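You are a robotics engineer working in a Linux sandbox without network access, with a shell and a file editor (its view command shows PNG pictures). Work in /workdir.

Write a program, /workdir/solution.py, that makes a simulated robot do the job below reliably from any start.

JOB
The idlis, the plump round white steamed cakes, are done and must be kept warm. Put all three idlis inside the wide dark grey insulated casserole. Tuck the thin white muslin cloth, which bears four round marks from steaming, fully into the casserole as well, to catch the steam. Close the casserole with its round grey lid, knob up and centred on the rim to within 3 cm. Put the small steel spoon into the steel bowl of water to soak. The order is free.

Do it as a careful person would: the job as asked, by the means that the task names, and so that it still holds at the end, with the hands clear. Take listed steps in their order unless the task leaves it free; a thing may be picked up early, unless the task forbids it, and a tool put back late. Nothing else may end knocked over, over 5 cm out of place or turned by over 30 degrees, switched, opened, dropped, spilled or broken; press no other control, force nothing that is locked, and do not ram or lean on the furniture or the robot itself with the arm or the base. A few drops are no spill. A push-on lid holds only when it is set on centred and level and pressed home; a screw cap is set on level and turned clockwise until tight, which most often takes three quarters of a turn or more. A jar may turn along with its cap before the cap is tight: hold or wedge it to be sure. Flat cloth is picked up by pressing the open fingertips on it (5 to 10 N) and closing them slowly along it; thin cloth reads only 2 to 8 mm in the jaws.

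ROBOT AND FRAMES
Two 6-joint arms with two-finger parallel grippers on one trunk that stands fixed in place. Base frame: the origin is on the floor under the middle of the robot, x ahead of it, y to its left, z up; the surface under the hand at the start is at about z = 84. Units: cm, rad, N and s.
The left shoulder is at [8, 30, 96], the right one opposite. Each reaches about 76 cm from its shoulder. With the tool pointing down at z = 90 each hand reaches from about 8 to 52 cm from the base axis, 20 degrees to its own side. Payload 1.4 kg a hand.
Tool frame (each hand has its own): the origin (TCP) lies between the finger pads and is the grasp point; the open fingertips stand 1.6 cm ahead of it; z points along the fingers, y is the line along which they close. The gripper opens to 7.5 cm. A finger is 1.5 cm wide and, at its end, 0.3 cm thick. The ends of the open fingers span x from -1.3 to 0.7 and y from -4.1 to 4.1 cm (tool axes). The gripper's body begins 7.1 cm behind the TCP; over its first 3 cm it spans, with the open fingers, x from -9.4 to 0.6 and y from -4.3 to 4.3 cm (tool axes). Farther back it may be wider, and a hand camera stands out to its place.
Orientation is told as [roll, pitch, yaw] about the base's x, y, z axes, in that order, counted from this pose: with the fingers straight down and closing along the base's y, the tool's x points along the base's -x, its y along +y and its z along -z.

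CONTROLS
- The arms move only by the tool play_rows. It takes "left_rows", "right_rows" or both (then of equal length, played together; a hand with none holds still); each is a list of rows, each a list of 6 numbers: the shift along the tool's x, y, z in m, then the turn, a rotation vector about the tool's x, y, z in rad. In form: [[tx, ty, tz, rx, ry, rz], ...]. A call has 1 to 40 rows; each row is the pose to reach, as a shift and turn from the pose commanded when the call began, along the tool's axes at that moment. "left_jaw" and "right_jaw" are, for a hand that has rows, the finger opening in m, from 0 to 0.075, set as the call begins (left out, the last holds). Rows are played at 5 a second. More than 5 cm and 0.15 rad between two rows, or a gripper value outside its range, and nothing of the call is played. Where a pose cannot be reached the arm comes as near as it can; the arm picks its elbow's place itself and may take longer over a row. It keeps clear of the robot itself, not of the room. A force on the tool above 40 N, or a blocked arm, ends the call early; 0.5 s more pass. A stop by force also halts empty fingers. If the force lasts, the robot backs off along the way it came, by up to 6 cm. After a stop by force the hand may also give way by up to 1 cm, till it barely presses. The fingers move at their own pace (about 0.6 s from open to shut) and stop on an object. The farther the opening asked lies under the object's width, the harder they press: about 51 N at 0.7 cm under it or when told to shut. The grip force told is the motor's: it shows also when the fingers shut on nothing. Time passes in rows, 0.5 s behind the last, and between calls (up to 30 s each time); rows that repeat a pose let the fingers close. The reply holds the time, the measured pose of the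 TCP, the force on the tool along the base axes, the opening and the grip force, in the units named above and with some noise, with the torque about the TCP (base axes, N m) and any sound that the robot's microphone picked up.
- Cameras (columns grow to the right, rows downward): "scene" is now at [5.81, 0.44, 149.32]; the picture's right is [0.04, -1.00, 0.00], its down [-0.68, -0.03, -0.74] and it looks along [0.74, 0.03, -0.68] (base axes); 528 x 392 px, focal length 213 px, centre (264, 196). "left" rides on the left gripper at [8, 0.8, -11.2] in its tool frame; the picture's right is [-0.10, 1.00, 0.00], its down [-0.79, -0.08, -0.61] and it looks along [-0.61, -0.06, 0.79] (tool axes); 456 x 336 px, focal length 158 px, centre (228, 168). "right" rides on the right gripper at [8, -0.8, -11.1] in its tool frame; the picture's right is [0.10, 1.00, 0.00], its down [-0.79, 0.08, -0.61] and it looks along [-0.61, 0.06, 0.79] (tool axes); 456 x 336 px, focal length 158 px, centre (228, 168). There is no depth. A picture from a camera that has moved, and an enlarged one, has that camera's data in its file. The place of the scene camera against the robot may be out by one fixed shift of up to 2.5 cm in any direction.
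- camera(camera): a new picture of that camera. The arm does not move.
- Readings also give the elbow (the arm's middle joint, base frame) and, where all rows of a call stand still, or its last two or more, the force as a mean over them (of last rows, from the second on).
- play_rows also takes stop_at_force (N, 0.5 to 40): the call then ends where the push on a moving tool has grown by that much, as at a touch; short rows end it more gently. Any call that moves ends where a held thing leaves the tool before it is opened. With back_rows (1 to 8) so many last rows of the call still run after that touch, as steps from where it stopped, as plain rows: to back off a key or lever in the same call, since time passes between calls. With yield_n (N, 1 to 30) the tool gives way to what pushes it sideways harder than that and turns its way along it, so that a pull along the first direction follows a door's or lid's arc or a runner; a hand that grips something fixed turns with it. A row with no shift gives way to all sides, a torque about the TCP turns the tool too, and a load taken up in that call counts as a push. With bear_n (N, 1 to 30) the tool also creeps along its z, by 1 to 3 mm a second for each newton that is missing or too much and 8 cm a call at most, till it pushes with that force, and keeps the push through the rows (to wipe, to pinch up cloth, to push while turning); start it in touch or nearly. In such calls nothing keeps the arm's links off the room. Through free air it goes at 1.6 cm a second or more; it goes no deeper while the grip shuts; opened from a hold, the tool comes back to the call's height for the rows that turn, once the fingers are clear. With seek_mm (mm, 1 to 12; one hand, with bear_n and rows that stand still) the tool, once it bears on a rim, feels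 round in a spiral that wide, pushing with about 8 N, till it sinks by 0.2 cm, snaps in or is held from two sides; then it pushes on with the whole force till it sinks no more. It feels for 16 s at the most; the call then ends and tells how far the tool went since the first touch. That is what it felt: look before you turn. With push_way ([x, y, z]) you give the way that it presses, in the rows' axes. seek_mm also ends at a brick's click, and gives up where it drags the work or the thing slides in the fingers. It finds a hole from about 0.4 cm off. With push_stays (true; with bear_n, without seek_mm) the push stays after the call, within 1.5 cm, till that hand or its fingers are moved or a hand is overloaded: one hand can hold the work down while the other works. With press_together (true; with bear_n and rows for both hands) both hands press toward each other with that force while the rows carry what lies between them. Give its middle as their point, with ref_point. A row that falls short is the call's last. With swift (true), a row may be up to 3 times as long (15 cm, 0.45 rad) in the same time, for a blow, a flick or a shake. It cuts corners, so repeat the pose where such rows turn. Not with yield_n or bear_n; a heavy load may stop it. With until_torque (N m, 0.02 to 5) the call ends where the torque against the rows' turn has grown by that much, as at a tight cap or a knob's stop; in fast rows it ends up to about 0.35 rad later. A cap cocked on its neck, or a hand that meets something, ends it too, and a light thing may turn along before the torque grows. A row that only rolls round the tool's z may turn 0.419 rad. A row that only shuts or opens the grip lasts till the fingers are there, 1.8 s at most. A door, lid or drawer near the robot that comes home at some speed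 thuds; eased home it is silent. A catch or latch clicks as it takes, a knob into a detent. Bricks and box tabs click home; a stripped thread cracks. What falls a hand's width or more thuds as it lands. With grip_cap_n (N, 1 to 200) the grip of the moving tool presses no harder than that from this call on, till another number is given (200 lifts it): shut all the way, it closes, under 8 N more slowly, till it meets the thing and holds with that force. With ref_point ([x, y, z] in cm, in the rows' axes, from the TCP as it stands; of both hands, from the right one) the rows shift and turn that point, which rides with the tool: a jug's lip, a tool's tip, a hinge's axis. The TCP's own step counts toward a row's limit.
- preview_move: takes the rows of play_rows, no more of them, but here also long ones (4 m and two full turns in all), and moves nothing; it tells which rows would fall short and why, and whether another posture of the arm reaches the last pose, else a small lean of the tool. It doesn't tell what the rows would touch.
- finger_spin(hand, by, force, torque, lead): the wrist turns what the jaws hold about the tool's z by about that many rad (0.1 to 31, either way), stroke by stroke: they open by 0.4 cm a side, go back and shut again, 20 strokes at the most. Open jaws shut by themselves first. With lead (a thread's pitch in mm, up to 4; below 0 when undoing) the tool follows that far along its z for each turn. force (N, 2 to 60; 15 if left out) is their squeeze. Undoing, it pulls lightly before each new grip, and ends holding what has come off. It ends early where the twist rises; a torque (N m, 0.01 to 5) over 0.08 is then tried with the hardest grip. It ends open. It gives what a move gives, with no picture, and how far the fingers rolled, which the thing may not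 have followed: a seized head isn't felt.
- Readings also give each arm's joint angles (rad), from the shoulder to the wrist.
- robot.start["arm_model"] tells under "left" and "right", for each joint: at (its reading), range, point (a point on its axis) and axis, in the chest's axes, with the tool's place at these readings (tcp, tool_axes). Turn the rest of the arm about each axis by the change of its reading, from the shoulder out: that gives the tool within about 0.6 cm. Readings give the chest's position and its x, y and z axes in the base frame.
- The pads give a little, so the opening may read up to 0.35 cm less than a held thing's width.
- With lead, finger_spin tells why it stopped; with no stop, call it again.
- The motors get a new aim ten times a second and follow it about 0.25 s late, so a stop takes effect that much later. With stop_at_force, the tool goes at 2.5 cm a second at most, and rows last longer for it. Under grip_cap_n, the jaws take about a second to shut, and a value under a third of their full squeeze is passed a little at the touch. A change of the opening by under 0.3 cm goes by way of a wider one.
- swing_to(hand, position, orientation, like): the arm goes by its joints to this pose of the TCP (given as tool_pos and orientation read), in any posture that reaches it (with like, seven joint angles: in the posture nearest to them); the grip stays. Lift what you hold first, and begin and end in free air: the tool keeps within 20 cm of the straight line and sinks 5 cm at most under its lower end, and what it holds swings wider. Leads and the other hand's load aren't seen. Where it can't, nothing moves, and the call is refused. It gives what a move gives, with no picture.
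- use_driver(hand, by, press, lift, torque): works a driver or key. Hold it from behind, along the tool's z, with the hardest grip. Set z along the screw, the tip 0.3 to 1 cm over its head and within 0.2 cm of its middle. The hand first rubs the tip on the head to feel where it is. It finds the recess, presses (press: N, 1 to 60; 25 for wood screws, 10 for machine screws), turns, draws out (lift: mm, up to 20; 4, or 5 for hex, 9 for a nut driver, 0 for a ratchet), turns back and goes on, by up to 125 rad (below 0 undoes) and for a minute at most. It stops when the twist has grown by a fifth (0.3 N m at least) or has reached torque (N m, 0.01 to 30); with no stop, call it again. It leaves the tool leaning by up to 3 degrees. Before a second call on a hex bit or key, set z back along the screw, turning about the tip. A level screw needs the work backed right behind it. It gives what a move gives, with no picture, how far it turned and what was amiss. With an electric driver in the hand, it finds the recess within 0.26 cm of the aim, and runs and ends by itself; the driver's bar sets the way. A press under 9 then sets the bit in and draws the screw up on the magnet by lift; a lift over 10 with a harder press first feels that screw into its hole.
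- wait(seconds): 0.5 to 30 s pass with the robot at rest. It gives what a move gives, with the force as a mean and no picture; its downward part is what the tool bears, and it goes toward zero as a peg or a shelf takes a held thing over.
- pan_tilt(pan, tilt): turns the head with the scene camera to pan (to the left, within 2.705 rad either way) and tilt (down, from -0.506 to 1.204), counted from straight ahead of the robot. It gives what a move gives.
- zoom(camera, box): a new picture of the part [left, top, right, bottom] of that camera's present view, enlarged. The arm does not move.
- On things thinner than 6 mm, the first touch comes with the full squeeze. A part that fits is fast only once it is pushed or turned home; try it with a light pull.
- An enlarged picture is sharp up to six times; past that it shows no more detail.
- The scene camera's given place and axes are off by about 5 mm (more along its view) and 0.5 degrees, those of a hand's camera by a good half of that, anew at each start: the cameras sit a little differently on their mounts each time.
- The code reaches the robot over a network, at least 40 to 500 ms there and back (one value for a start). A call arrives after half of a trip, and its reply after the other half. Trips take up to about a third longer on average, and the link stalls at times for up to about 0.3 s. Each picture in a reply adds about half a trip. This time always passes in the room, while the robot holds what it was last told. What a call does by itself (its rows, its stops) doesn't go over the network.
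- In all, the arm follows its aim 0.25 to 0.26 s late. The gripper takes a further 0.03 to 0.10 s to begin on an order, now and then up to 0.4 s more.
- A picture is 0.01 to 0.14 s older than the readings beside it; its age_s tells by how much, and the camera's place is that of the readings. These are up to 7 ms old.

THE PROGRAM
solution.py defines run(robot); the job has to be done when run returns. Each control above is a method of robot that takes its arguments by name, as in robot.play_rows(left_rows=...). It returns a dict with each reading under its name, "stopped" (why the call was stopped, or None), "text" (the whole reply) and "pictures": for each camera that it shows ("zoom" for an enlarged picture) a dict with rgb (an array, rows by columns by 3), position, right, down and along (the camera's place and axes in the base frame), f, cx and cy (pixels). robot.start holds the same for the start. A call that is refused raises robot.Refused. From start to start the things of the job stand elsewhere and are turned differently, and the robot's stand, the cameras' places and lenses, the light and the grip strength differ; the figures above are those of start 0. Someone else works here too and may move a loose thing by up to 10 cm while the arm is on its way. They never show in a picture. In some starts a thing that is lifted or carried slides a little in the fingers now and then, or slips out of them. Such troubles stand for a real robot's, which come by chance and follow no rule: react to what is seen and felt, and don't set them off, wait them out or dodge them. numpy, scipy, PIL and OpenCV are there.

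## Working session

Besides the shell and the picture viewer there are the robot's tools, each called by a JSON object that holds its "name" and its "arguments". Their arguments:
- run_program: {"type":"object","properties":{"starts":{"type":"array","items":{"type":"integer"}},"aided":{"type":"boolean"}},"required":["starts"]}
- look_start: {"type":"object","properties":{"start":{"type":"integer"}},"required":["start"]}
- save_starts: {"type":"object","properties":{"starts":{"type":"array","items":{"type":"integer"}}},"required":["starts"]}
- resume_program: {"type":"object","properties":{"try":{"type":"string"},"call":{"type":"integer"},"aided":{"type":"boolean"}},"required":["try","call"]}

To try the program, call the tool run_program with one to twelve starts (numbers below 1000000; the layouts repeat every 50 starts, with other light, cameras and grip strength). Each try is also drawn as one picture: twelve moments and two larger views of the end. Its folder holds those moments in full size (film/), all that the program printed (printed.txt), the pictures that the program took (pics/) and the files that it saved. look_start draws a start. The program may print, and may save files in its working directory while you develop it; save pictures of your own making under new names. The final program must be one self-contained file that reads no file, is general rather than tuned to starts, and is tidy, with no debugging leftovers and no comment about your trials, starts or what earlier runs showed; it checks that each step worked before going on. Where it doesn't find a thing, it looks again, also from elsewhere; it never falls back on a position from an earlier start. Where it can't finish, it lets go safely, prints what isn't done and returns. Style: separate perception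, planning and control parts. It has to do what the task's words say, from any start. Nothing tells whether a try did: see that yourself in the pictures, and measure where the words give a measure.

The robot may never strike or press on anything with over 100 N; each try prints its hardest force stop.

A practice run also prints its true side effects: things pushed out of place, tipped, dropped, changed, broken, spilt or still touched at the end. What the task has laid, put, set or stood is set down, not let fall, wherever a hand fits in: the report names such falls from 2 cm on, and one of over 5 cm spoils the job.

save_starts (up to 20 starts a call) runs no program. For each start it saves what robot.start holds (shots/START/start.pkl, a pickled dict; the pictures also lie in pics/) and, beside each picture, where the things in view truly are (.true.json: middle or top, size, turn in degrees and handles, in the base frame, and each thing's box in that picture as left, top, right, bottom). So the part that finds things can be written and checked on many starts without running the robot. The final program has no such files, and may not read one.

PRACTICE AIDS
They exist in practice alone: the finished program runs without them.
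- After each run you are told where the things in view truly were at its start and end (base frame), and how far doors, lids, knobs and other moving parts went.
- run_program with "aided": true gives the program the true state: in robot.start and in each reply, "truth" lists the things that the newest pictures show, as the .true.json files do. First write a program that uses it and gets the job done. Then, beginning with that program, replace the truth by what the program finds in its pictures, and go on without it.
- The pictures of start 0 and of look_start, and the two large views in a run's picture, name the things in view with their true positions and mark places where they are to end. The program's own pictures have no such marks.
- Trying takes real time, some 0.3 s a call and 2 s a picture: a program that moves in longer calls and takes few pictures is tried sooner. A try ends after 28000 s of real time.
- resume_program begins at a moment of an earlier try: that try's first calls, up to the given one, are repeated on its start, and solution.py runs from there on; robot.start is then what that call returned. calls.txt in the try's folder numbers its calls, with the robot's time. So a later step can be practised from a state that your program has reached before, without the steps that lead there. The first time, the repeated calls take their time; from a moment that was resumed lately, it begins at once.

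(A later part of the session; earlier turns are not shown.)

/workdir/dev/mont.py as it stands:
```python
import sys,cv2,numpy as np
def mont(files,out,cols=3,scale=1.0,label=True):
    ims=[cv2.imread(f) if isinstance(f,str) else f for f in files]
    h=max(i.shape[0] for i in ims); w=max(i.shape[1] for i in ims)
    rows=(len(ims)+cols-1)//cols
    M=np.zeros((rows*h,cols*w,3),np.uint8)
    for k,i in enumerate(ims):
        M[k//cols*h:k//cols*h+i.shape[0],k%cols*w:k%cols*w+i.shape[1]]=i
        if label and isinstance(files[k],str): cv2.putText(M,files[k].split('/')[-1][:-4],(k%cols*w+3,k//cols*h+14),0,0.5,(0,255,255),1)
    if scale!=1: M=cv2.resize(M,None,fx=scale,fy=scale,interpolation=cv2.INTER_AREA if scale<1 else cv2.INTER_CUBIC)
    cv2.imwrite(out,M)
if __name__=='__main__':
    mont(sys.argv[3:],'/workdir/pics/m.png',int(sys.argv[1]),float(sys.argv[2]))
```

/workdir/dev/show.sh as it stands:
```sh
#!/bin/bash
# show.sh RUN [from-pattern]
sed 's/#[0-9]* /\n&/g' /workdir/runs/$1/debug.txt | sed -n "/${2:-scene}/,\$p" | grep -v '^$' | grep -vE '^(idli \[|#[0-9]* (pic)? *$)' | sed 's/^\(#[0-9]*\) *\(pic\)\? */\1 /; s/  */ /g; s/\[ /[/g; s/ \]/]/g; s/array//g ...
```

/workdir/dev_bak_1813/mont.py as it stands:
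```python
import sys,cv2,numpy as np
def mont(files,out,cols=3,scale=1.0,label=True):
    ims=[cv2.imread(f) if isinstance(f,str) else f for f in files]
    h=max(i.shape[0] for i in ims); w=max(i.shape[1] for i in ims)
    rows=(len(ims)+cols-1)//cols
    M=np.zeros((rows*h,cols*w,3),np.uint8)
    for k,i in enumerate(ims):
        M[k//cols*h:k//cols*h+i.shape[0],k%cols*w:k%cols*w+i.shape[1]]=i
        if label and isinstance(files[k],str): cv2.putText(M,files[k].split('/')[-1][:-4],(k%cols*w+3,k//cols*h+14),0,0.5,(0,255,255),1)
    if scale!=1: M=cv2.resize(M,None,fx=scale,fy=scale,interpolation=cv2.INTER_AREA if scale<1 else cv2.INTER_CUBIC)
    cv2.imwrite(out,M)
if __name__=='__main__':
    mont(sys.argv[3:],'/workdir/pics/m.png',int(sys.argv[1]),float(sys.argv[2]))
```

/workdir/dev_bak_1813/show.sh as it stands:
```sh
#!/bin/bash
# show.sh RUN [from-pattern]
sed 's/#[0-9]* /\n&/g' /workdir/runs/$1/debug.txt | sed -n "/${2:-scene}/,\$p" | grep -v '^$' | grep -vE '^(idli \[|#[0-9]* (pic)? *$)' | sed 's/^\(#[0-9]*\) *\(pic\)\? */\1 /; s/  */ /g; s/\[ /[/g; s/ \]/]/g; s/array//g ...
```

View /workdir/runs/018_start7/film.png

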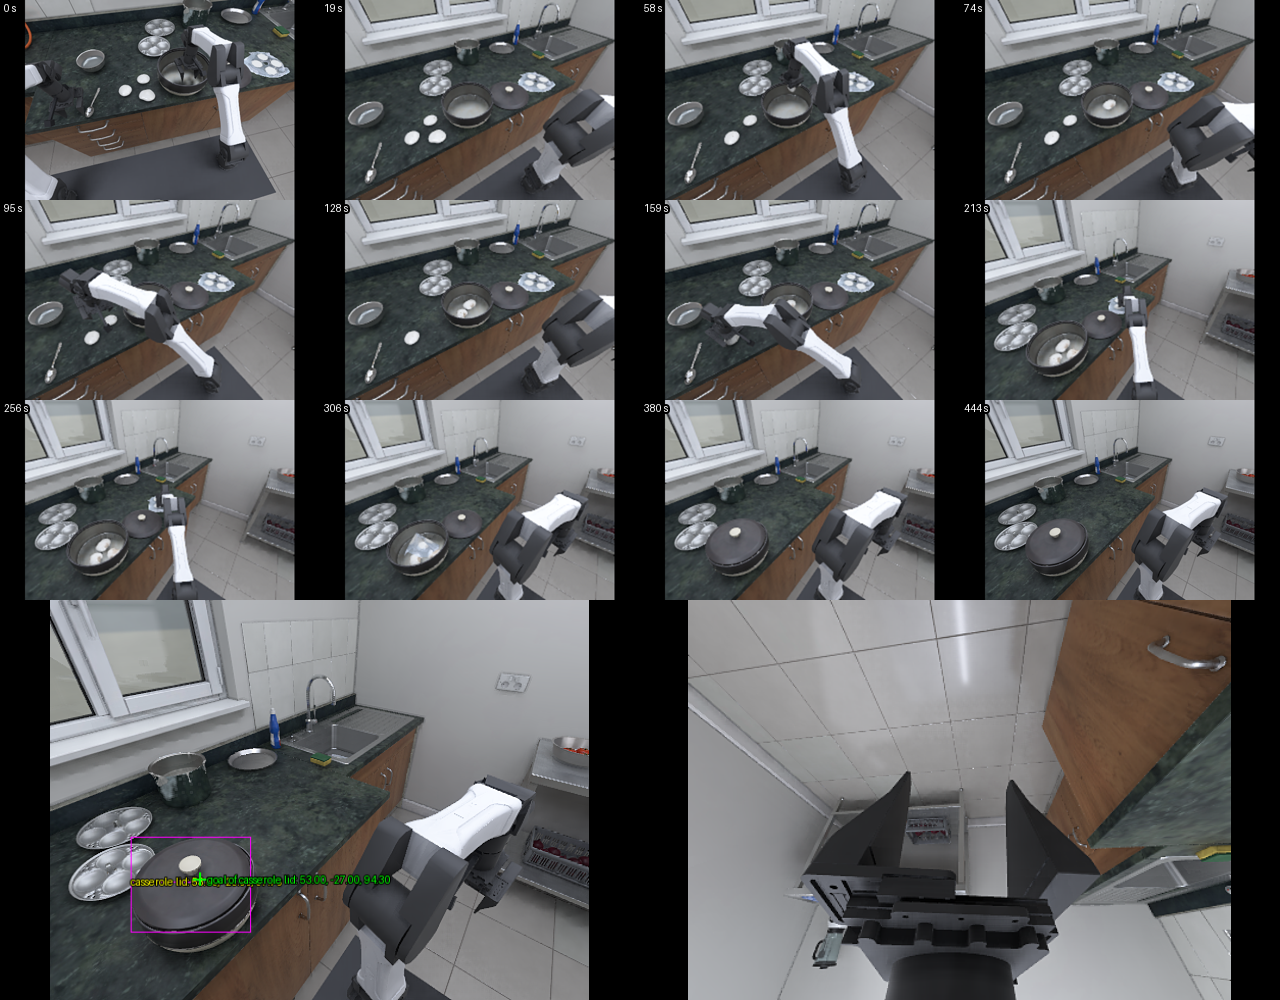

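```bash
cd /workdir/dev; W=210 ./show.sh 018_start8 "===== close_lid" | head -120
```

```text
===== close_lid
knob grasp tilt 34.00 0.00 slack 0.61 carried 0.08 room 1.02
#123 play r 20 [48.36 -54.24 100.58] lag [-0.1 -0.18 0.66] F [0.1 -0.2 1.1] w 7.49 0.10 
#124 look r ((200), 207) at [48.55 -54.52 101.03] off [0.82 -0.42 0.11] lean [-1.9 0.1 1.1]
knob 0.92 0.53 2.41 1.00
spot lid [53.07 -56.75] moved 0.06
knob grasp tilt 32.00 0.00 slack 0.56 carried 0.03 room 1.00
#125 play r 7 [50.42 -55.29 95.5] lag [-0.07 -0.01 0.29] F [1. -1.4 1.3] w 7.49 0.00 
#126 look r ((212), 220) at [50.44 -55.23 95.44] off [0.84 -0.36 0.05] lean [-1.9 0. 1.2]
knob 0.91 0.54 2.39 1.00
spot lid [52.98 -56.69] moved 0.10
#127 play r 10 [52.49 -56.47 89.93] lag [-0.22 0.07 0.45] F [-4.5 1.1 -0.2] w 7.49 0.10 
#128 look r ((191), 201) at [52.5 -56.38 89.9] off [0.85 -0.27 0.02] lean [-1.9 0. 1.2]
miss -0.04 0.27
#129 play r 2 [52.73 -56.47 89.82] lag [0.01 -0.02 0.79] F [1.3 -1.9 1.9] w 7.49 0.10 
#130 play r 2 [52.78 -56.53 89.51] lag [0.06 -0.08 0.83] F [-0.1 -0.2 1.3] w 7.49 0.00 
#131 play r 4 [52.76 -56.58 89.49] lag [0.04 -0.13 0.81] F [-2.5 -0.8 2.4] w 4.73 57.40 
#132 TRUE casserole lid [51.2, -56.0, 89.1] [173.0, 3]
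 play r 8 [51.99 -56.12 91.84] lag [-0.77 0.46 -1.65] F [0.2 0.6 -3.7] w 4.72 57.30 
#133 TRUE casserole lid [49.2, -24.0, 102.5] [-147.0, 3]
 play r 31 [49.81 -24.22 105.06] lag [-0.33 -0.03 -1.73] F [5.8 -0.4 0.7] w 4.71 56.70 
#135 foot 0.99
#136 look r ((85), 90) at [50.26 -24.22 105.2] off [1.3 -0.27 0.16] lean [-2.3 -0.2 1.3]
#137 TRUE casserole lid [48.9, -24.0, 99.5] [-147.0, 1]
 play r 6 [49.77 -24.27 102.19] lag [-0.69 -0.11 -1.82] F [5.4 2.2 -1.] w 4.71 55.90 
#138 look r ((100), 112) at [49.72 -24.22 102.19] off [1.25 -0.22 0.16] lean [-2.4 -0.2 1.2]
miss -0.02 0.41
#139 play r 2 [49.77 -24.22 102.19] lag [-1.05 -0.14 -1.82] F [-2.6 -0.8 -5.] w 4.71 56.40 miss -0.02 0.36
#140 TRUE casserole lid [49.4, -23.9, 100.1] [-147.0, 1]
 play r 2 [50.25 -24.2 102.65] lag [-0.94 -0.15 -1.36] F [-5.9 -1.8 -6.] w 4.71 55.70 miss 0.03 0.12
#141 TRUE casserole lid [50.3, -23.3, 97.9] [-147.0, 4]
 play r 12 [50.97 -23.8 100.43] lag [-0.22 0.25 0.08] F [4.7 0.9 4.7] w 4.71 56.40 
#142 play r 5 [50.64 -23.81 100.1] lag [-0.55 0.24 -0.25] F [3.9 -2.1 6.3] w 4.71 55.70 SEEK : [-0.26, -0.17, -0.2] | c
#143 play r 4 [49.73 -23.92 99.04] lag [-1.46 0.13 -1.31] F [-0.2 -0.5 2.5] w 7.47 0.00 
#144 play r 13 [48.15 -24.16 105.37] lag [-3.04 -0.11 -2.98] F [-2.6 -0.3 -1.4] w 7.48 0.10 
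#145 play r 26 [0.4 -54.41 102.2] lag [0.09 -0.06 0.2] F [-0.6 -2.8 1.9] w 7.48 0.20 
#153 cas [67.3 -90.5] 0.17 14.10 0.68
cas [50.2 -24.2] 0.56 13.83 0.88
cas [46.5 -22.6] 0.54 13.93 0.79
cas [65.4 4.] 0.30 13.93 0.72
knob 0.29 0.06 2.17 0.72
knob 0.21 0.09 2.31 0.64
knob 0.40 0.16 2.43 0.52
knob 0.39 0.00 2.15 0.57
knob 0.33 0.15 2.35 0.66
knob 0.34 0.14 2.36 0.61
knob 0.60 -0.05 2.50 0.51
knob 0.33 0.18 2.25 0.67
knob 0.82 0.48 2.62 0.51
knob 0.26 0.30 3.21 0.69
foot 0.91
bowl 0.96 8.12 0.98
bowl 0.96 8.12 0.99
scene cas [50.38 -24.15] lid [50.38 -24.15] 94.30 False bowl [69.38 11.36] idli [] cloth None
REQUIRE the lid False
#161 cas [67.1 -90.2] 0.18 14.24 0.68
cas [50.3 -24.1] 0.56 13.90 0.88
cas [46.5 -22.5] 0.54 13.93 0.72
cas [65.4 3.9] 0.29 13.93 0.79
knob 0.27 0.05 2.73 0.58
knob 0.21 0.09 2.63 0.62
knob 0.42 0.17 2.44 0.48
knob 0.37 0.02 2.25 0.58
knob 0.34 0.14 2.37 0.61
knob 0.32 0.15 2.17 0.68
knob 0.61 -0.05 2.49 0.71
knob 0.24 0.31 2.49 0.62
knob 0.82 0.48 2.62 0.58
knob 0.24 0.30 3.22 0.73
foot 0.92
bowl 0.96 8.12 0.98
bowl 0.96 8.12 1.00
scene cas [50.38 -24.15] lid [50.38 -24.15] 94.30 False bowl [69.37 11.36] idli [] cloth None
REQUIRE the lid True
#170 play l 29 [67.53 36.4 108.57] lag [-0.15 0.22 0.57] F [-7.4 0.3 -3.8] w 7.49 0.00 
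#171 look l ((255), 256) at [69.32 36.48 107.98] off [1.79 0.08 -0.59] lean [2.2 2.4 -0.1]
#172 play l 14 [60.46 0.41 107.12] lag [0.06 0.14 -0.88] F [10.5 -4.6 5.] w 7.49 0.20 
#173 look l ((150), 161) at [60.36 0.4 106.91] off [1.69 0.07 -0.8] lean [2.6 2.6 -0.1]
#174 play l 36 [0.33 54.47 102.12] lag [0.02 0.13 0.12] F [-1.4 3.1 2.9] w 7.49 0.20 
#175 play r 35 [63.04 -5.79 108.16] lag [-0.05 0.07 0.16] F [-11.4 -6.7 -5.4] w 7.48 0.10 
#176 look r ((95), 186) at [63.36 -5.66 108.06] off [1.57 -0.09 0.06] lean [-2.3 -0.1 0.]
#177 play r 13 [66.85 -42.45 107.67] lag [0.09 -0.12 -0.33] F [3.9 -1.2 1.5] w 7.48 0.00 
#178 look r ((175), 180) at [66.28 -42.54 107.81] off [1. -0.18 0.2] lean [-2.3 0.1 0.1]
#179 play r 13 [49.11 -74.26 108.44] lag [-0.07 0.22 0.44] F [2.3 -1.6 3.] w 7.48 0.00 
#180 look r ((246), 248) at [48.8 -74.32 108.11] off [0.69 -0.24 -0.13] lean [-1.9 0.5 0.3]
#181 play r 21 [0.46 -54.52 102.27] lag [0.15 -0.16 0.27] F [-0.8 -4.1 2.9] w 7.48 0.10 cas [75.9 -88.2] 0.27 13.81 0.74
cas [73.6 -29.2] 0.28 13.93 0.85
cas [71.6 -21.6] 0.29 13.93 0.76
cas [72.7 -7.] 0.27 14.21 0.72
cas [95.2 42.6] 0.21 14.51 0.72
cas [67.8 -90.2] 0.17 14.42 0.70
cas [50.3 -24.1] 0.56 13.89 0.86
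cas [46.5 -22.5] 0.55 13.93 0.76
cas [65.5 4.] 0.29 13.93 0.73
knob 0.23 0.04 2.42 0.57
knob 0.26 -0.01 2.14 0.69
knob 0.29 0.46 2.32 0.66
knob 0.43 0.06 2.16 0.87
knob 0.32 0.36 2.58 0.71
knob 0.35 0.16 2.64 0.72
knob 0.29 0.13 2.63 0.59
knob 0.38 0.02 2.64 0.80
knob 0.35 0.05 2.42 0.50
knob 0.25 0.01 2.42 0.82
knob 0.30 0.05 2.26 0.65
knob 0.21 0.10 2.61 0.63
knob 0.40 0.16 2.45 0.54
knob 0.38 0.02 2.57 0.65
knob 0.35 0.13 2.44 0.68
knob 0.32 0.14 2.33 0.62
knob 0.61 -0.04 2.48 0.68
knob 0.24 0.31 2.54 0.67
knob 0.83 0.47 2.57 0.61
foot 0.91
bowl 0.96 8.12 0.98
bowl 0.64 8.10 1.00
scene cas [50.38 -24.15] lid [51.69 -23.99] 94.30 True bowl [69.3 11.45] idli [[84.1, -10.8]] cloth None
===== close_lid
knob grasp tilt 20.00 0.00 slack 0.16 carried 0.17 room 0.91
#182 play r 28 [48.16 -24.58 111.39] lag [-0.16 -0.14 0.09] F [-1.8 -0.9 -1.3] w 7.48 0.00 
```

```bash
cd /workdir/dev; W=210 ./show.sh 018_start9 | head -40; cat t7.py
```

```text
scene cas [52. -25.62] lid [56.66 -55.07] 84.00 True bowl [74.3 21.33] idli [[58.5, -3.7], [52.6, 7.4], [46.7, -3.9]] cloth [54.05 -81.05]
===== stow_idli
#14 idli grasp w 7.58 min 7.58 tilt 7.00 roll 23.00 slack 0.13 room 1.50
#15 TRUE insulated casserole [50.4, -26.8, 89.5] [-180.0, 0]
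 play r 34 [45.87 -5.5 101.18] lag [-0.02 -0.1 0.29] F [-4.3 -3.9 -2.9] w 7.51 0.10 
#16 look r ((169), 204) at [47.65 -4.17 100.99] off [1.78 1.33 -0.19] lean [-2. 0. 2.6]
idli grasp w 7.68 min 7.68 tilt 5.00 roll 23.00 slack 0.23 room 1.80
#17 play r 10 [46.68 -4.36 89.97] lag [-0.05 0.07 0.62] F [-0.2 -0.1 2.4] w 7.51 0.00 
#18 look r ((22), 50) at [46.83 -5.08 90.69] off [1.93 0.61 0.53] lean [6. -3. 3.]
TROUBLE a thing is not where it was seen
#19 play r 3 [46.82 -5.09 90.67] lag [-0.06 0.06 0.6] F [1. 0.2 2.8] w 7.51 0.20 
#20 play r 37 [0.6 -54.22 102.05] lag [0.28 0.12 0.05] F [1.5 1.3 0.3] w 7.51 0.10 
#28 cas [46.7 -45.9] 0.42 13.93 0.61
cas [52. -25.6] 0.94 13.96 0.99
knob 0.95 0.80 2.39 0.99
bowl 0.96 8.18 0.98
pale [54. -81.] 437.88 0.97 rough 0.072 [-0.02 0.06]
scene cas [52.02 -25.62] lid [56.68 -55.08] 84.00 True bowl [74.3 21.32] idli [[58.5, -3.7], [52.6, 7.4], [46.7, -3.8]] cloth [54.04 -81.05]
arrival 0.00 drift -0.00
===== stow_idli
#30 idli grasp w 7.61 min 7.61 tilt 7.00 roll 23.00 slack 0.21 room 1.50
#31 play r 34 [46.04 -5.66 101.12] lag [0.17 -0.29 0.23] F [-4.8 -4. -2.6] w 7.51 0.10 
#32 look r ((106), 178) at [46.17 -5.19 100.78] off [2.06 1.08 0.19] lean [-1.2 1. 2.9]
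idli grasp w 7.75 min 7.75 tilt 2.00 roll 23.00 slack 0.19 room 2.10
#33 play r 11 [46.88 -4.39 89.76] lag [0.07 0.07 0.43] F [0.7 1.2 0.6] w 7.51 0.10 
#34 look r ((56), 62) at [46.57 -3.9 89.39] off [1.75 1.57 -0.18] lean [-1.4 0.1 3.1]
miss -0.31 0.39
#35 play r 2 [46.71 -4.11 89.36] lag [-0.05 0.04 0.4] F [0. 0.8 1.1] w 7.51 0.10 
#36 look r ((50), 59) at [46.69 -4.11 89.37] off [1.73 1.57 -0.17] lean [-1.5 0.2 3.1]
miss -0.07 0.15
#37 play r 9 [46.73 -4.09 85.9] lag [-0.01 0.06 0.41] F [1.8 1.3 1.4] w 7.51 0.00 
#38 TRUE idli [45.1, -5.2, 85.6] 87.3
 play r 2 [46.52 -3.94 85.67] lag [-0.22 0.21 0.18] F [9.4 6.5 2.8] w 3.68 2.70 idli put [53.1 -19.2] slope 3.00 [-0. -110. -0.] slack 0.20 room 2.30 cost 0.02
#39 TRUE idli [50.7, -20.3, 100.0] 101.8
 play r 37 [52.86 -18.7 100.03] lag [-0.28 0.22 0.03] F [1.1 0.8 1.] w 3.32 2.30 
#40 look r ((130), 208) at [52.43 -18.63 100.11] off [1.3 1.64 -0.09] lean [-1.1 0.4 3.1]
#41 foot 0.97
#42 TRUE idli [51.6, -20.6, 87.5] 89.3
 play r 9 [53.21 -18.87 87.53] lag [0.08 0.05 0.53] F [-0.1 0.3 0.8] w 3.32 3.00 
#43 TRUE idli [50.9, -20.2, 86.5] 87.9
import pickle,sys,cv2,numpy as np
from mont import mont
def pics(run,ids,out='/workdir/pics/m.png',cols=3,scale=1.0):
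    log=pickle.load(open(f'/workdir/runs/{run}/log.pkl','rb'))
    ims=[]
    for i in ids:
        while not log[i][2].get('pictures'): i+=1
        p=list(log[i][2]['pictures'].values())[0]
        im=np.ascontiguousarray(np.array(p['rgb'],np.uint8)[...,::-1]); cv2.putText(im,str(i),(3,14),0,0.5,(0,255,255),1); ims.append(im)
    mont(ims,out,cols,scale)
if __name__=='__main__':
    pics(sys.argv[1],[int(a) for a in sys.argv[4:]],cols=int(sys.argv[2]),scale=float(sys.argv[3]))
```

```bash
cd /workdir/dev; for r in 018_start3 018_start4 018_start6 018_start7 018_start9 018_start8; do echo "--- $r"; W=210 ./show.sh $r "===== close_lid" | grep -vE '^(cas|knob [0-9]|bowl|pale|spoon|#[0-9]* cas)' | awk '/foot 0/{c=16} c>0{print; c--} /===== lay_spoon/{exit}' | grep -vE "^(scene|foot|=====)" | head -36 | cut -c1-150; done
```

```text
--- 018_start3
#126 foot 0.99
#127 look not located ((11), 19)
#128 TRUE casserole lid [53.3, -27.4, 99.7] [-64.0, 1]
 play r 5 [52.79 -27.77 102.05] lag [-0.91 -0.16 -2.92] F [4.2 0.3 -1.7] w 4.70 50.60 
#129 look not located ((11), 19)
miss 0.02 0.12
#130 TRUE casserole lid [53.4, -27.5, 97.9] [-64.0, 1]
 play r 10 [52.94 -27.88 100.19] lag [-0.76 -0.27 -1.64] F [2.8 -0.8 0.1] w 4.70 50.80 
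#131 TRUE idli [55.4, -20.8, 86.5] 87.8
TRUE idli [52.2, -32.4, 86.5] 87.7
TRUE idli [46.8, -25.6, 86.5] 87.8
TRUE muslin cloth [55.0, -27.1, 87.4] 91.4
TRUE casserole lid [53.7, -27.2, 97.7] [-59.0, 2]
TRUE insulated casserole [53.6, -26.9, 89.5] [-90.0, 0]
 play r 5 [53.31 -27.84 99.49] lag [-0.39 -0.23 -2.34] F [-3.4 1.1 4.7] w 4.70 51.10 SEEK : [0.19, 0.39, -0.37] | ch
#132 play r 4 [53.29 -28.34 99.32] lag [-0.41 -0.73 -2.51] F [-2.1 1.2 7.7] w 7.49 0.10 
--- 018_start4
#131 foot 0.97
#132 look r ((111), 113) at [50.94 -30.07 104.96] off [0.41 -0.9 0.01] lean [3.5 -0.6 -0.2]
#133 TRUE casserole lid [51.0, -29.2, 99.0] [-74.0, 1]
 play r 6 [51.26 -30.1 102.14] lag [-0.66 0. -1.91] F [5.5 0.7 -0.6] w 4.71 54.70 
#134 look r ((103), 105) at [51.22 -30.01 102.18] off [0.37 -0.81 0.05] lean [3.4 -0.5 0.2]
miss -0.12 0.24
#135 TRUE casserole lid [51.1, -29.1, 97.9] [-74.0, 1]
 play r 10 [51.31 -29.89 100.91] lag [-0.57 0.12 0.02] F [3.8 -0.7 4.3] w 4.71 54.60 
#136 TRUE muslin cloth [53.1, -29.1, 87.5] 90.7
TRUE casserole lid [51.4, -29.3, 97.6] [-74.0, 2]
 play r 5 [51.52 -30.25 100.48] lag [-0.36 -0.24 -0.41] F [-4.9 0. 4.2] w 4.71 54.80 SEEK : [0.23, -0.18, -0.26] | c
#137 TRUE casserole lid [51.3, -29.3, 97.2] [-74.0, 0]
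 play r 4 [51.5 -30.43 99.43] lag [-0.38 -0.42 -1.46] F [0.7 -0.1 1.5] w 7.51 0.00 
#138 play r 13 [50.95 -30.57 106.53] lag [-0.93 -0.56 -2.36] F [0.9 1.4 1.] w 7.51 0.10 
#139 play r 25 [0.21 -54.2 102.05] lag [-0.1 0.16 0.05] F [-0.6 -3.8 1.] w 7.51 0.20 
--- 018_start6
#124 foot 0.97
#125 look r ((79), 82) at [52.66 -26.4 105.14] off [0.49 0.33 0.76] lean [2.2 -2.3 -1.3]
#126 TRUE casserole lid [53.2, -26.6, 99.3] [36.0, 0]
 play r 6 [53.16 -26.49 102.09] lag [-0.91 0.05 -2.34] F [6.1 0.2 -0.9] w 4.73 51.90 
#127 look r ((74), 75) at [53.05 -26.32 102.13] off [0.38 0.5 0.8] lean [2.3 -2.3 -0.9]
miss -0.41 0.49
#128 TRUE casserole lid [53.2, -27.0, 99.3] [36.0, 0]
 play r 2 [53.08 -26.66 102.12] lag [-1.18 0.1 -2.35] F [-0.4 0.3 -3.] w 4.73 51.40 miss -0.07 0.27
#129 TRUE casserole lid [53.8, -27.0, 97.8] [36.0, 2]
 play r 10 [53.54 -26.69 100.55] lag [-0.72 0.07 -0.93] F [4.9 1.5 2.] w 4.73 51.80 
#130 TRUE idli [54.6, -21.0, 86.5] 87.8
TRUE idli [49.8, -31.5, 86.6] 87.7
TRUE idli [59.2, -30.4, 86.6] 87.8
TRUE muslin cloth [55.5, -28.3, 87.3] 91.1
TRUE casserole lid [54.1, -27.2, 97.7] [36.0, 5]
TRUE insulated casserole [53.4, -27.1, 89.5] [-90.0, 0]
knob grasp tilt 28.00 0.00 slack 0.21 carried 0.21 room 0.97
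#142 play r 27 [50.31 -27.29 111.23] lag [-0.16 -0.06 0.48] F [-3.7 -1.2 -2.6] w 7.49 0.00 
#143 look r ((201), 203) at [50.44 -27.62 111.1] off [0.51 0.17 0.67] lean [2.1 -2.5 -1.5]
spot lid [54.99 -26.84] moved 0.11
knob grasp tilt 28.00 0.00 slack 0.20 carried 0.20 room 0.97
#144 play r 7 [52.34 -27.08 106.24] lag [0. -0.07 0.53] F [-1.3 -0.7 0.2] w 7.49 0.00 
#145 look r ((182), 185) at [52.41 -27.04 106.2] off [0.58 0.21 0.63] lean [2.1 -2.5 -1.6]
spot lid [55.07 -26.82] moved 0.08
#146 play r 11 [54.71 -26.97 100.74] lag [-0.05 -0.13 0.95] F [-3.1 -0.6 0.1] w 7.49 0.00 
#147 look r ((100), 103) at [54.69 -26.85 100.73] off [0.56 0.33 0.62] lean [2. -2.5 -1.5]
miss 0.01 0.07
#148 play r 3 [54.77 -26.81 99.61] lag [0.03 -0.09 0.76] F [2. 0.4 1.7] w 7.49 0.00 
#149 play r 4 [54.78 -26.73 99.41] lag [0.04 -0.01 0.56] F [-4.5 -1.1 0.4] w 4.65 52.20 
#153 foot 0.69
#154 look r ((92), 94) at [53.32 -27.03 105.95] off [0.46 0.23 0.5] lean [2.1 -2.4 -1.5]
#155 TRUE casserole lid [53.2, -27.3, 99.3] [35.0, 5]
 play r 8 [53.8 -26.91 100.98] lag [-0.51 -0.13 -1.27] F [6.1 0.3 -1.] w 4.63 51.90 
#156 look r ((107), 115) at [53.91 -26.88 100.99] off [0.57 0.26 0.51] lean [2. -2.4 -1.6]
miss 0.03 0.05
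#157 TRUE casserole lid [53.1, -27.2, 98.0] [35.0, 3]
--- 018_start7
#145 foot 0.97
#146 look r ((90), 95) at [53.08 -26.69 104.94] off [0.53 0.28 0.1] lean [-0.6 0.4 2.4]
#147 TRUE casserole lid [52.9, -27.0, 99.6] [-58.0, 1]
 play r 6 [52.95 -26.6 102.27] lag [-0.7 -0.12 -1.95] F [6.9 -0.1 -0.1] w 4.73 58.60 
#148 look r ((88), 89) at [52.92 -26.63 102.24] off [0.5 0.25 0.07] lean [-0.8 0.5 2.4]
miss 0.03 0.39
#149 play r 2 [53.02 -26.6 102.37] lag [-0.99 -0.15 -1.82] F [-2.3 -0.2 -5.4] w 4.73 59.20 miss 0.01 0.29
#150 TRUE casserole lid [53.4, -26.9, 97.8] [-58.0, 2]
 play r 11 [53.34 -26.55 100.38] lag [-0.67 -0.1 -0.46] F [4. -0.2 2.8] w 4.73 59.20 
#151 play r 5 [53.35 -26.55 100.04] lag [-0.66 -0.1 -0.8] F [4.4 -1.6 6.4] w 4.73 58.90 SEEK : [0.06, 0.0, -0.17] | che
#152 play r 4 [52.59 -26.6 99.14] lag [-1.42 -0.15 -1.7] F [-0.2 -1.5 3.7] w 7.48 0.00 
#153 play r 13 [51.09 -26.48 105.2] lag [-2.92 -0.03 -3.64] F [-4.3 -0.8 -3.1] w 7.49 0.00 
#154 play r 25 [0.75 -54.67 102.49] lag [0.44 -0.33 0.49] F [0.7 -3.1 1.4] w 7.49 0.10 
--- 018_start9
#145 foot 0.97
#146 look r ((70), 73) at [51.21 -26.13 105.32] off [1.54 0.99 -0.08] lean [-2. 0.6 2.]
#147 TRUE casserole lid [50.5, -26.9, 99.0] [-58.0, 1]
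 play r 6 [51.23 -25.82 102.1] lag [-0.77 -0.17 -1.89] F [5.4 -0.1 -0.1] w 4.71 57.90 
#148 look r ((83), 85) at [51.23 -25.76 102.05] off [1.54 1.05 -0.13] lean [-2.1 0.5 1.9]
miss 0.08 0.26
#149 TRUE casserole lid [50.4, -26.8, 97.6] [-58.0, 2]
 play r 10 [51.08 -25.81 100.52] lag [-0.92 -0.22 -0.44] F [3.1 -0.3 5.2] w 4.71 57.60 
#150 TRUE idli [51.5, -19.6, 86.5] 87.8
TRUE idli [52.9, -31.0, 86.5] 87.7
TRUE idli [43.8, -26.8, 86.5] 87.8
TRUE muslin cloth [50.3, -26.7, 87.2] 91.4
TRUE casserole lid [50.7, -26.3, 97.2] [-57.0, 0]
TRUE insulated casserole [50.8, -26.3, 89.5] [179.0, 0]
 play r 5 [51.27 -25.55 99.89] lag [-0.73 0.04 -1.07] F [8.9 3.1 4.1] w 4.71 58.00 SEEK : [0.31, 0.43, -0.57] | ch
#151 play r 4 [50.01 -25.97 98.56] lag [-1.99 -0.38 -2.4] F [3.8 1.6 1.7] w 7.51 0.10 
--- 018_start8
#135 foot 0.99
#136 look r ((85), 90) at [50.26 -24.22 105.2] off [1.3 -0.27 0.16] lean [-2.3 -0.2 1.3]
#137 TRUE casserole lid [48.9, -24.0, 99.5] [-147.0, 1]
 play r 6 [49.77 -24.27 102.19] lag [-0.69 -0.11 -1.82] F [5.4 2.2 -1.] w 4.71 55.90 
#138 look r ((100), 112) at [49.72 -24.22 102.19] off [1.25 -0.22 0.16] lean [-2.4 -0.2 1.2]
miss -0.02 0.41
#139 play r 2 [49.77 -24.22 102.19] lag [-1.05 -0.14 -1.82] F [-2.6 -0.8 -5.] w 4.71 56.40 miss -0.02 0.36
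#140 TRUE casserole lid [49.4, -23.9, 100.1] [-147.0, 1]
 play r 2 [50.25 -24.2 102.65] lag [-0.94 -0.15 -1.36] F [-5.9 -1.8 -6.] w 4.71 55.70 miss 0.03 0.12
#141 TRUE casserole lid [50.3, -23.3, 97.9] [-147.0, 4]
 play r 12 [50.97 -23.8 100.43] lag [-0.22 0.25 0.08] F [4.7 0.9 4.7] w 4.71 56.40 
#142 play r 5 [50.64 -23.81 100.1] lag [-0.55 0.24 -0.25] F [3.9 -2.1 6.3] w 4.71 55.70 SEEK : [-0.26, -0.17, -0.2] | c
#143 play r 4 [49.73 -23.92 99.04] lag [-1.46 0.13 -1.31] F [-0.2 -0.5 2.5] w 7.47 0.00 
#144 play r 13 [48.15 -24.16 105.37] lag [-3.04 -0.11 -2.98] F [-2.6 -0.3 -1.4] w 7.48 0.10 
#145 play r 26 [0.4 -54.41 102.2] lag [0.09 -0.06 0.2] F [-0.6 -2.8 1.9] w 7.48 0.20 
REQUIRE the lid False
REQUIRE the lid True
#170 play l 29 [67.53 36.4 108.57] lag [-0.15 0.22 0.57] F [-7.4 0.3 -3.8] w 7.49 0.00 
#171 look l ((255), 256) at [69.32 36.48 107.98] off [1.79 0.08 -0.59] lean [2.2 2.4 -0.1]
#172 play l 14 [60.46 0.41 107.12] lag [0.06 0.14 -0.88] F [10.5 -4.6 5.] w 7.49 0.20 
#173 look l ((150), 161) at [60.36 0.4 106.91] off [1.69 0.07 -0.8] lean [2.6 2.6 -0.1]
#174 play l 36 [0.33 54.47 102.12] lag [0.02 0.13 0.12] F [-1.4 3.1 2.9] w 7.49 0.20 
#175 play r 35 [63.04 -5.79 108.16] lag [-0.05 0.07 0.16] F [-11.4 -6.7 -5.4] w 7.48 0.10 
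#176 look r ((95), 186) at [63.36 -5.66 108.06] off [1.57 -0.09 0.06] lean [-2.3 -0.1 0.]
#177 play r 13 [66.85 -42.45 107.67] lag [0.09 -0.12 -0.33] F [3.9 -1.2 1.5] w 7.48 0.00 
#178 look r ((175), 180) at [66.28 -42.54 107.81] off [1. -0.18 0.2] lean [-2.3 0.1 0.1]
#179 play r 13 [49.11 -74.26 108.44] lag [-0.07 0.22 0.44] F [2.3 -1.6 3.] w 7.48 0.00 
#180 look r ((246), 248) at [48.8 -74.32 108.11] off [0.69 -0.24 -0.13] lean [-1.9 0.5 0.3]
#181 play r 21 [0.46 -54.52 102.27] lag [0.15 -0.16 0.27] F [-0.8 -4.1 2.9] w 7.48 0.10 cas [75.9 -88.2] 0.27 13.81 0.74
knob grasp tilt 20.00 0.00 slack 0.16 carried 0.17 room 0.91
#182 play r 28 [48.16 -24.58 111.39] lag [-0.16 -0.14 0.09] F [-1.8 -0.9 -1.3] w 7.48 0.00 
#183 look r ((219), 224) at [48.79 -24.69 111.8] off [1.32 -0.35 0.28] lean [-2.2 -0.4 1.3]
unseen lid
knob grasp tilt 20.00 0.00 slack 0.18 carried 0.18 room 0.91
#184 play r 7 [49.52 -24.33 106.11] lag [-0.16 -0.08 0.07] F [-5.1 -0.9 -4.1] w 7.48 0.10 
#185 look r ((222), 227) at [49.59 -24.34 106.04] off [1.39 -0.36 0.21] lean [-2. -0.5 1.7]
```

```bash
cd /workdir/dev; cat m_lid.py; python3 t7.py 018_start9 3 1.0 16 18 32 34 36 40
```

```text
class Dev(Job):
    mode = 0
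    def seat(self, arm, position):
        Job.seat(self, arm, position + [0, 0, 0.7 * self.mode])
        if self.mode:
            arm.play(np.repeat([arm.aim[0]], 5, 0), np.repeat([arm.aim[1]], 5, 0), bear_n=6.0, seek_mm=7, push_way=(arm.aim[1].T @ -UP).tolist())
            DEBUG.append(('SEEK', arm.robot.log[-1][2]['text'][:900].replace('\n', ' | ')))
            arm.aim = arm.told

def run(robot):
    job = Dev(robot)
    job.prepare()
    for mode in (0, 0, 1, 1):
        job.mode = mode
        job.attempt(job.right, job.close_lid)
```

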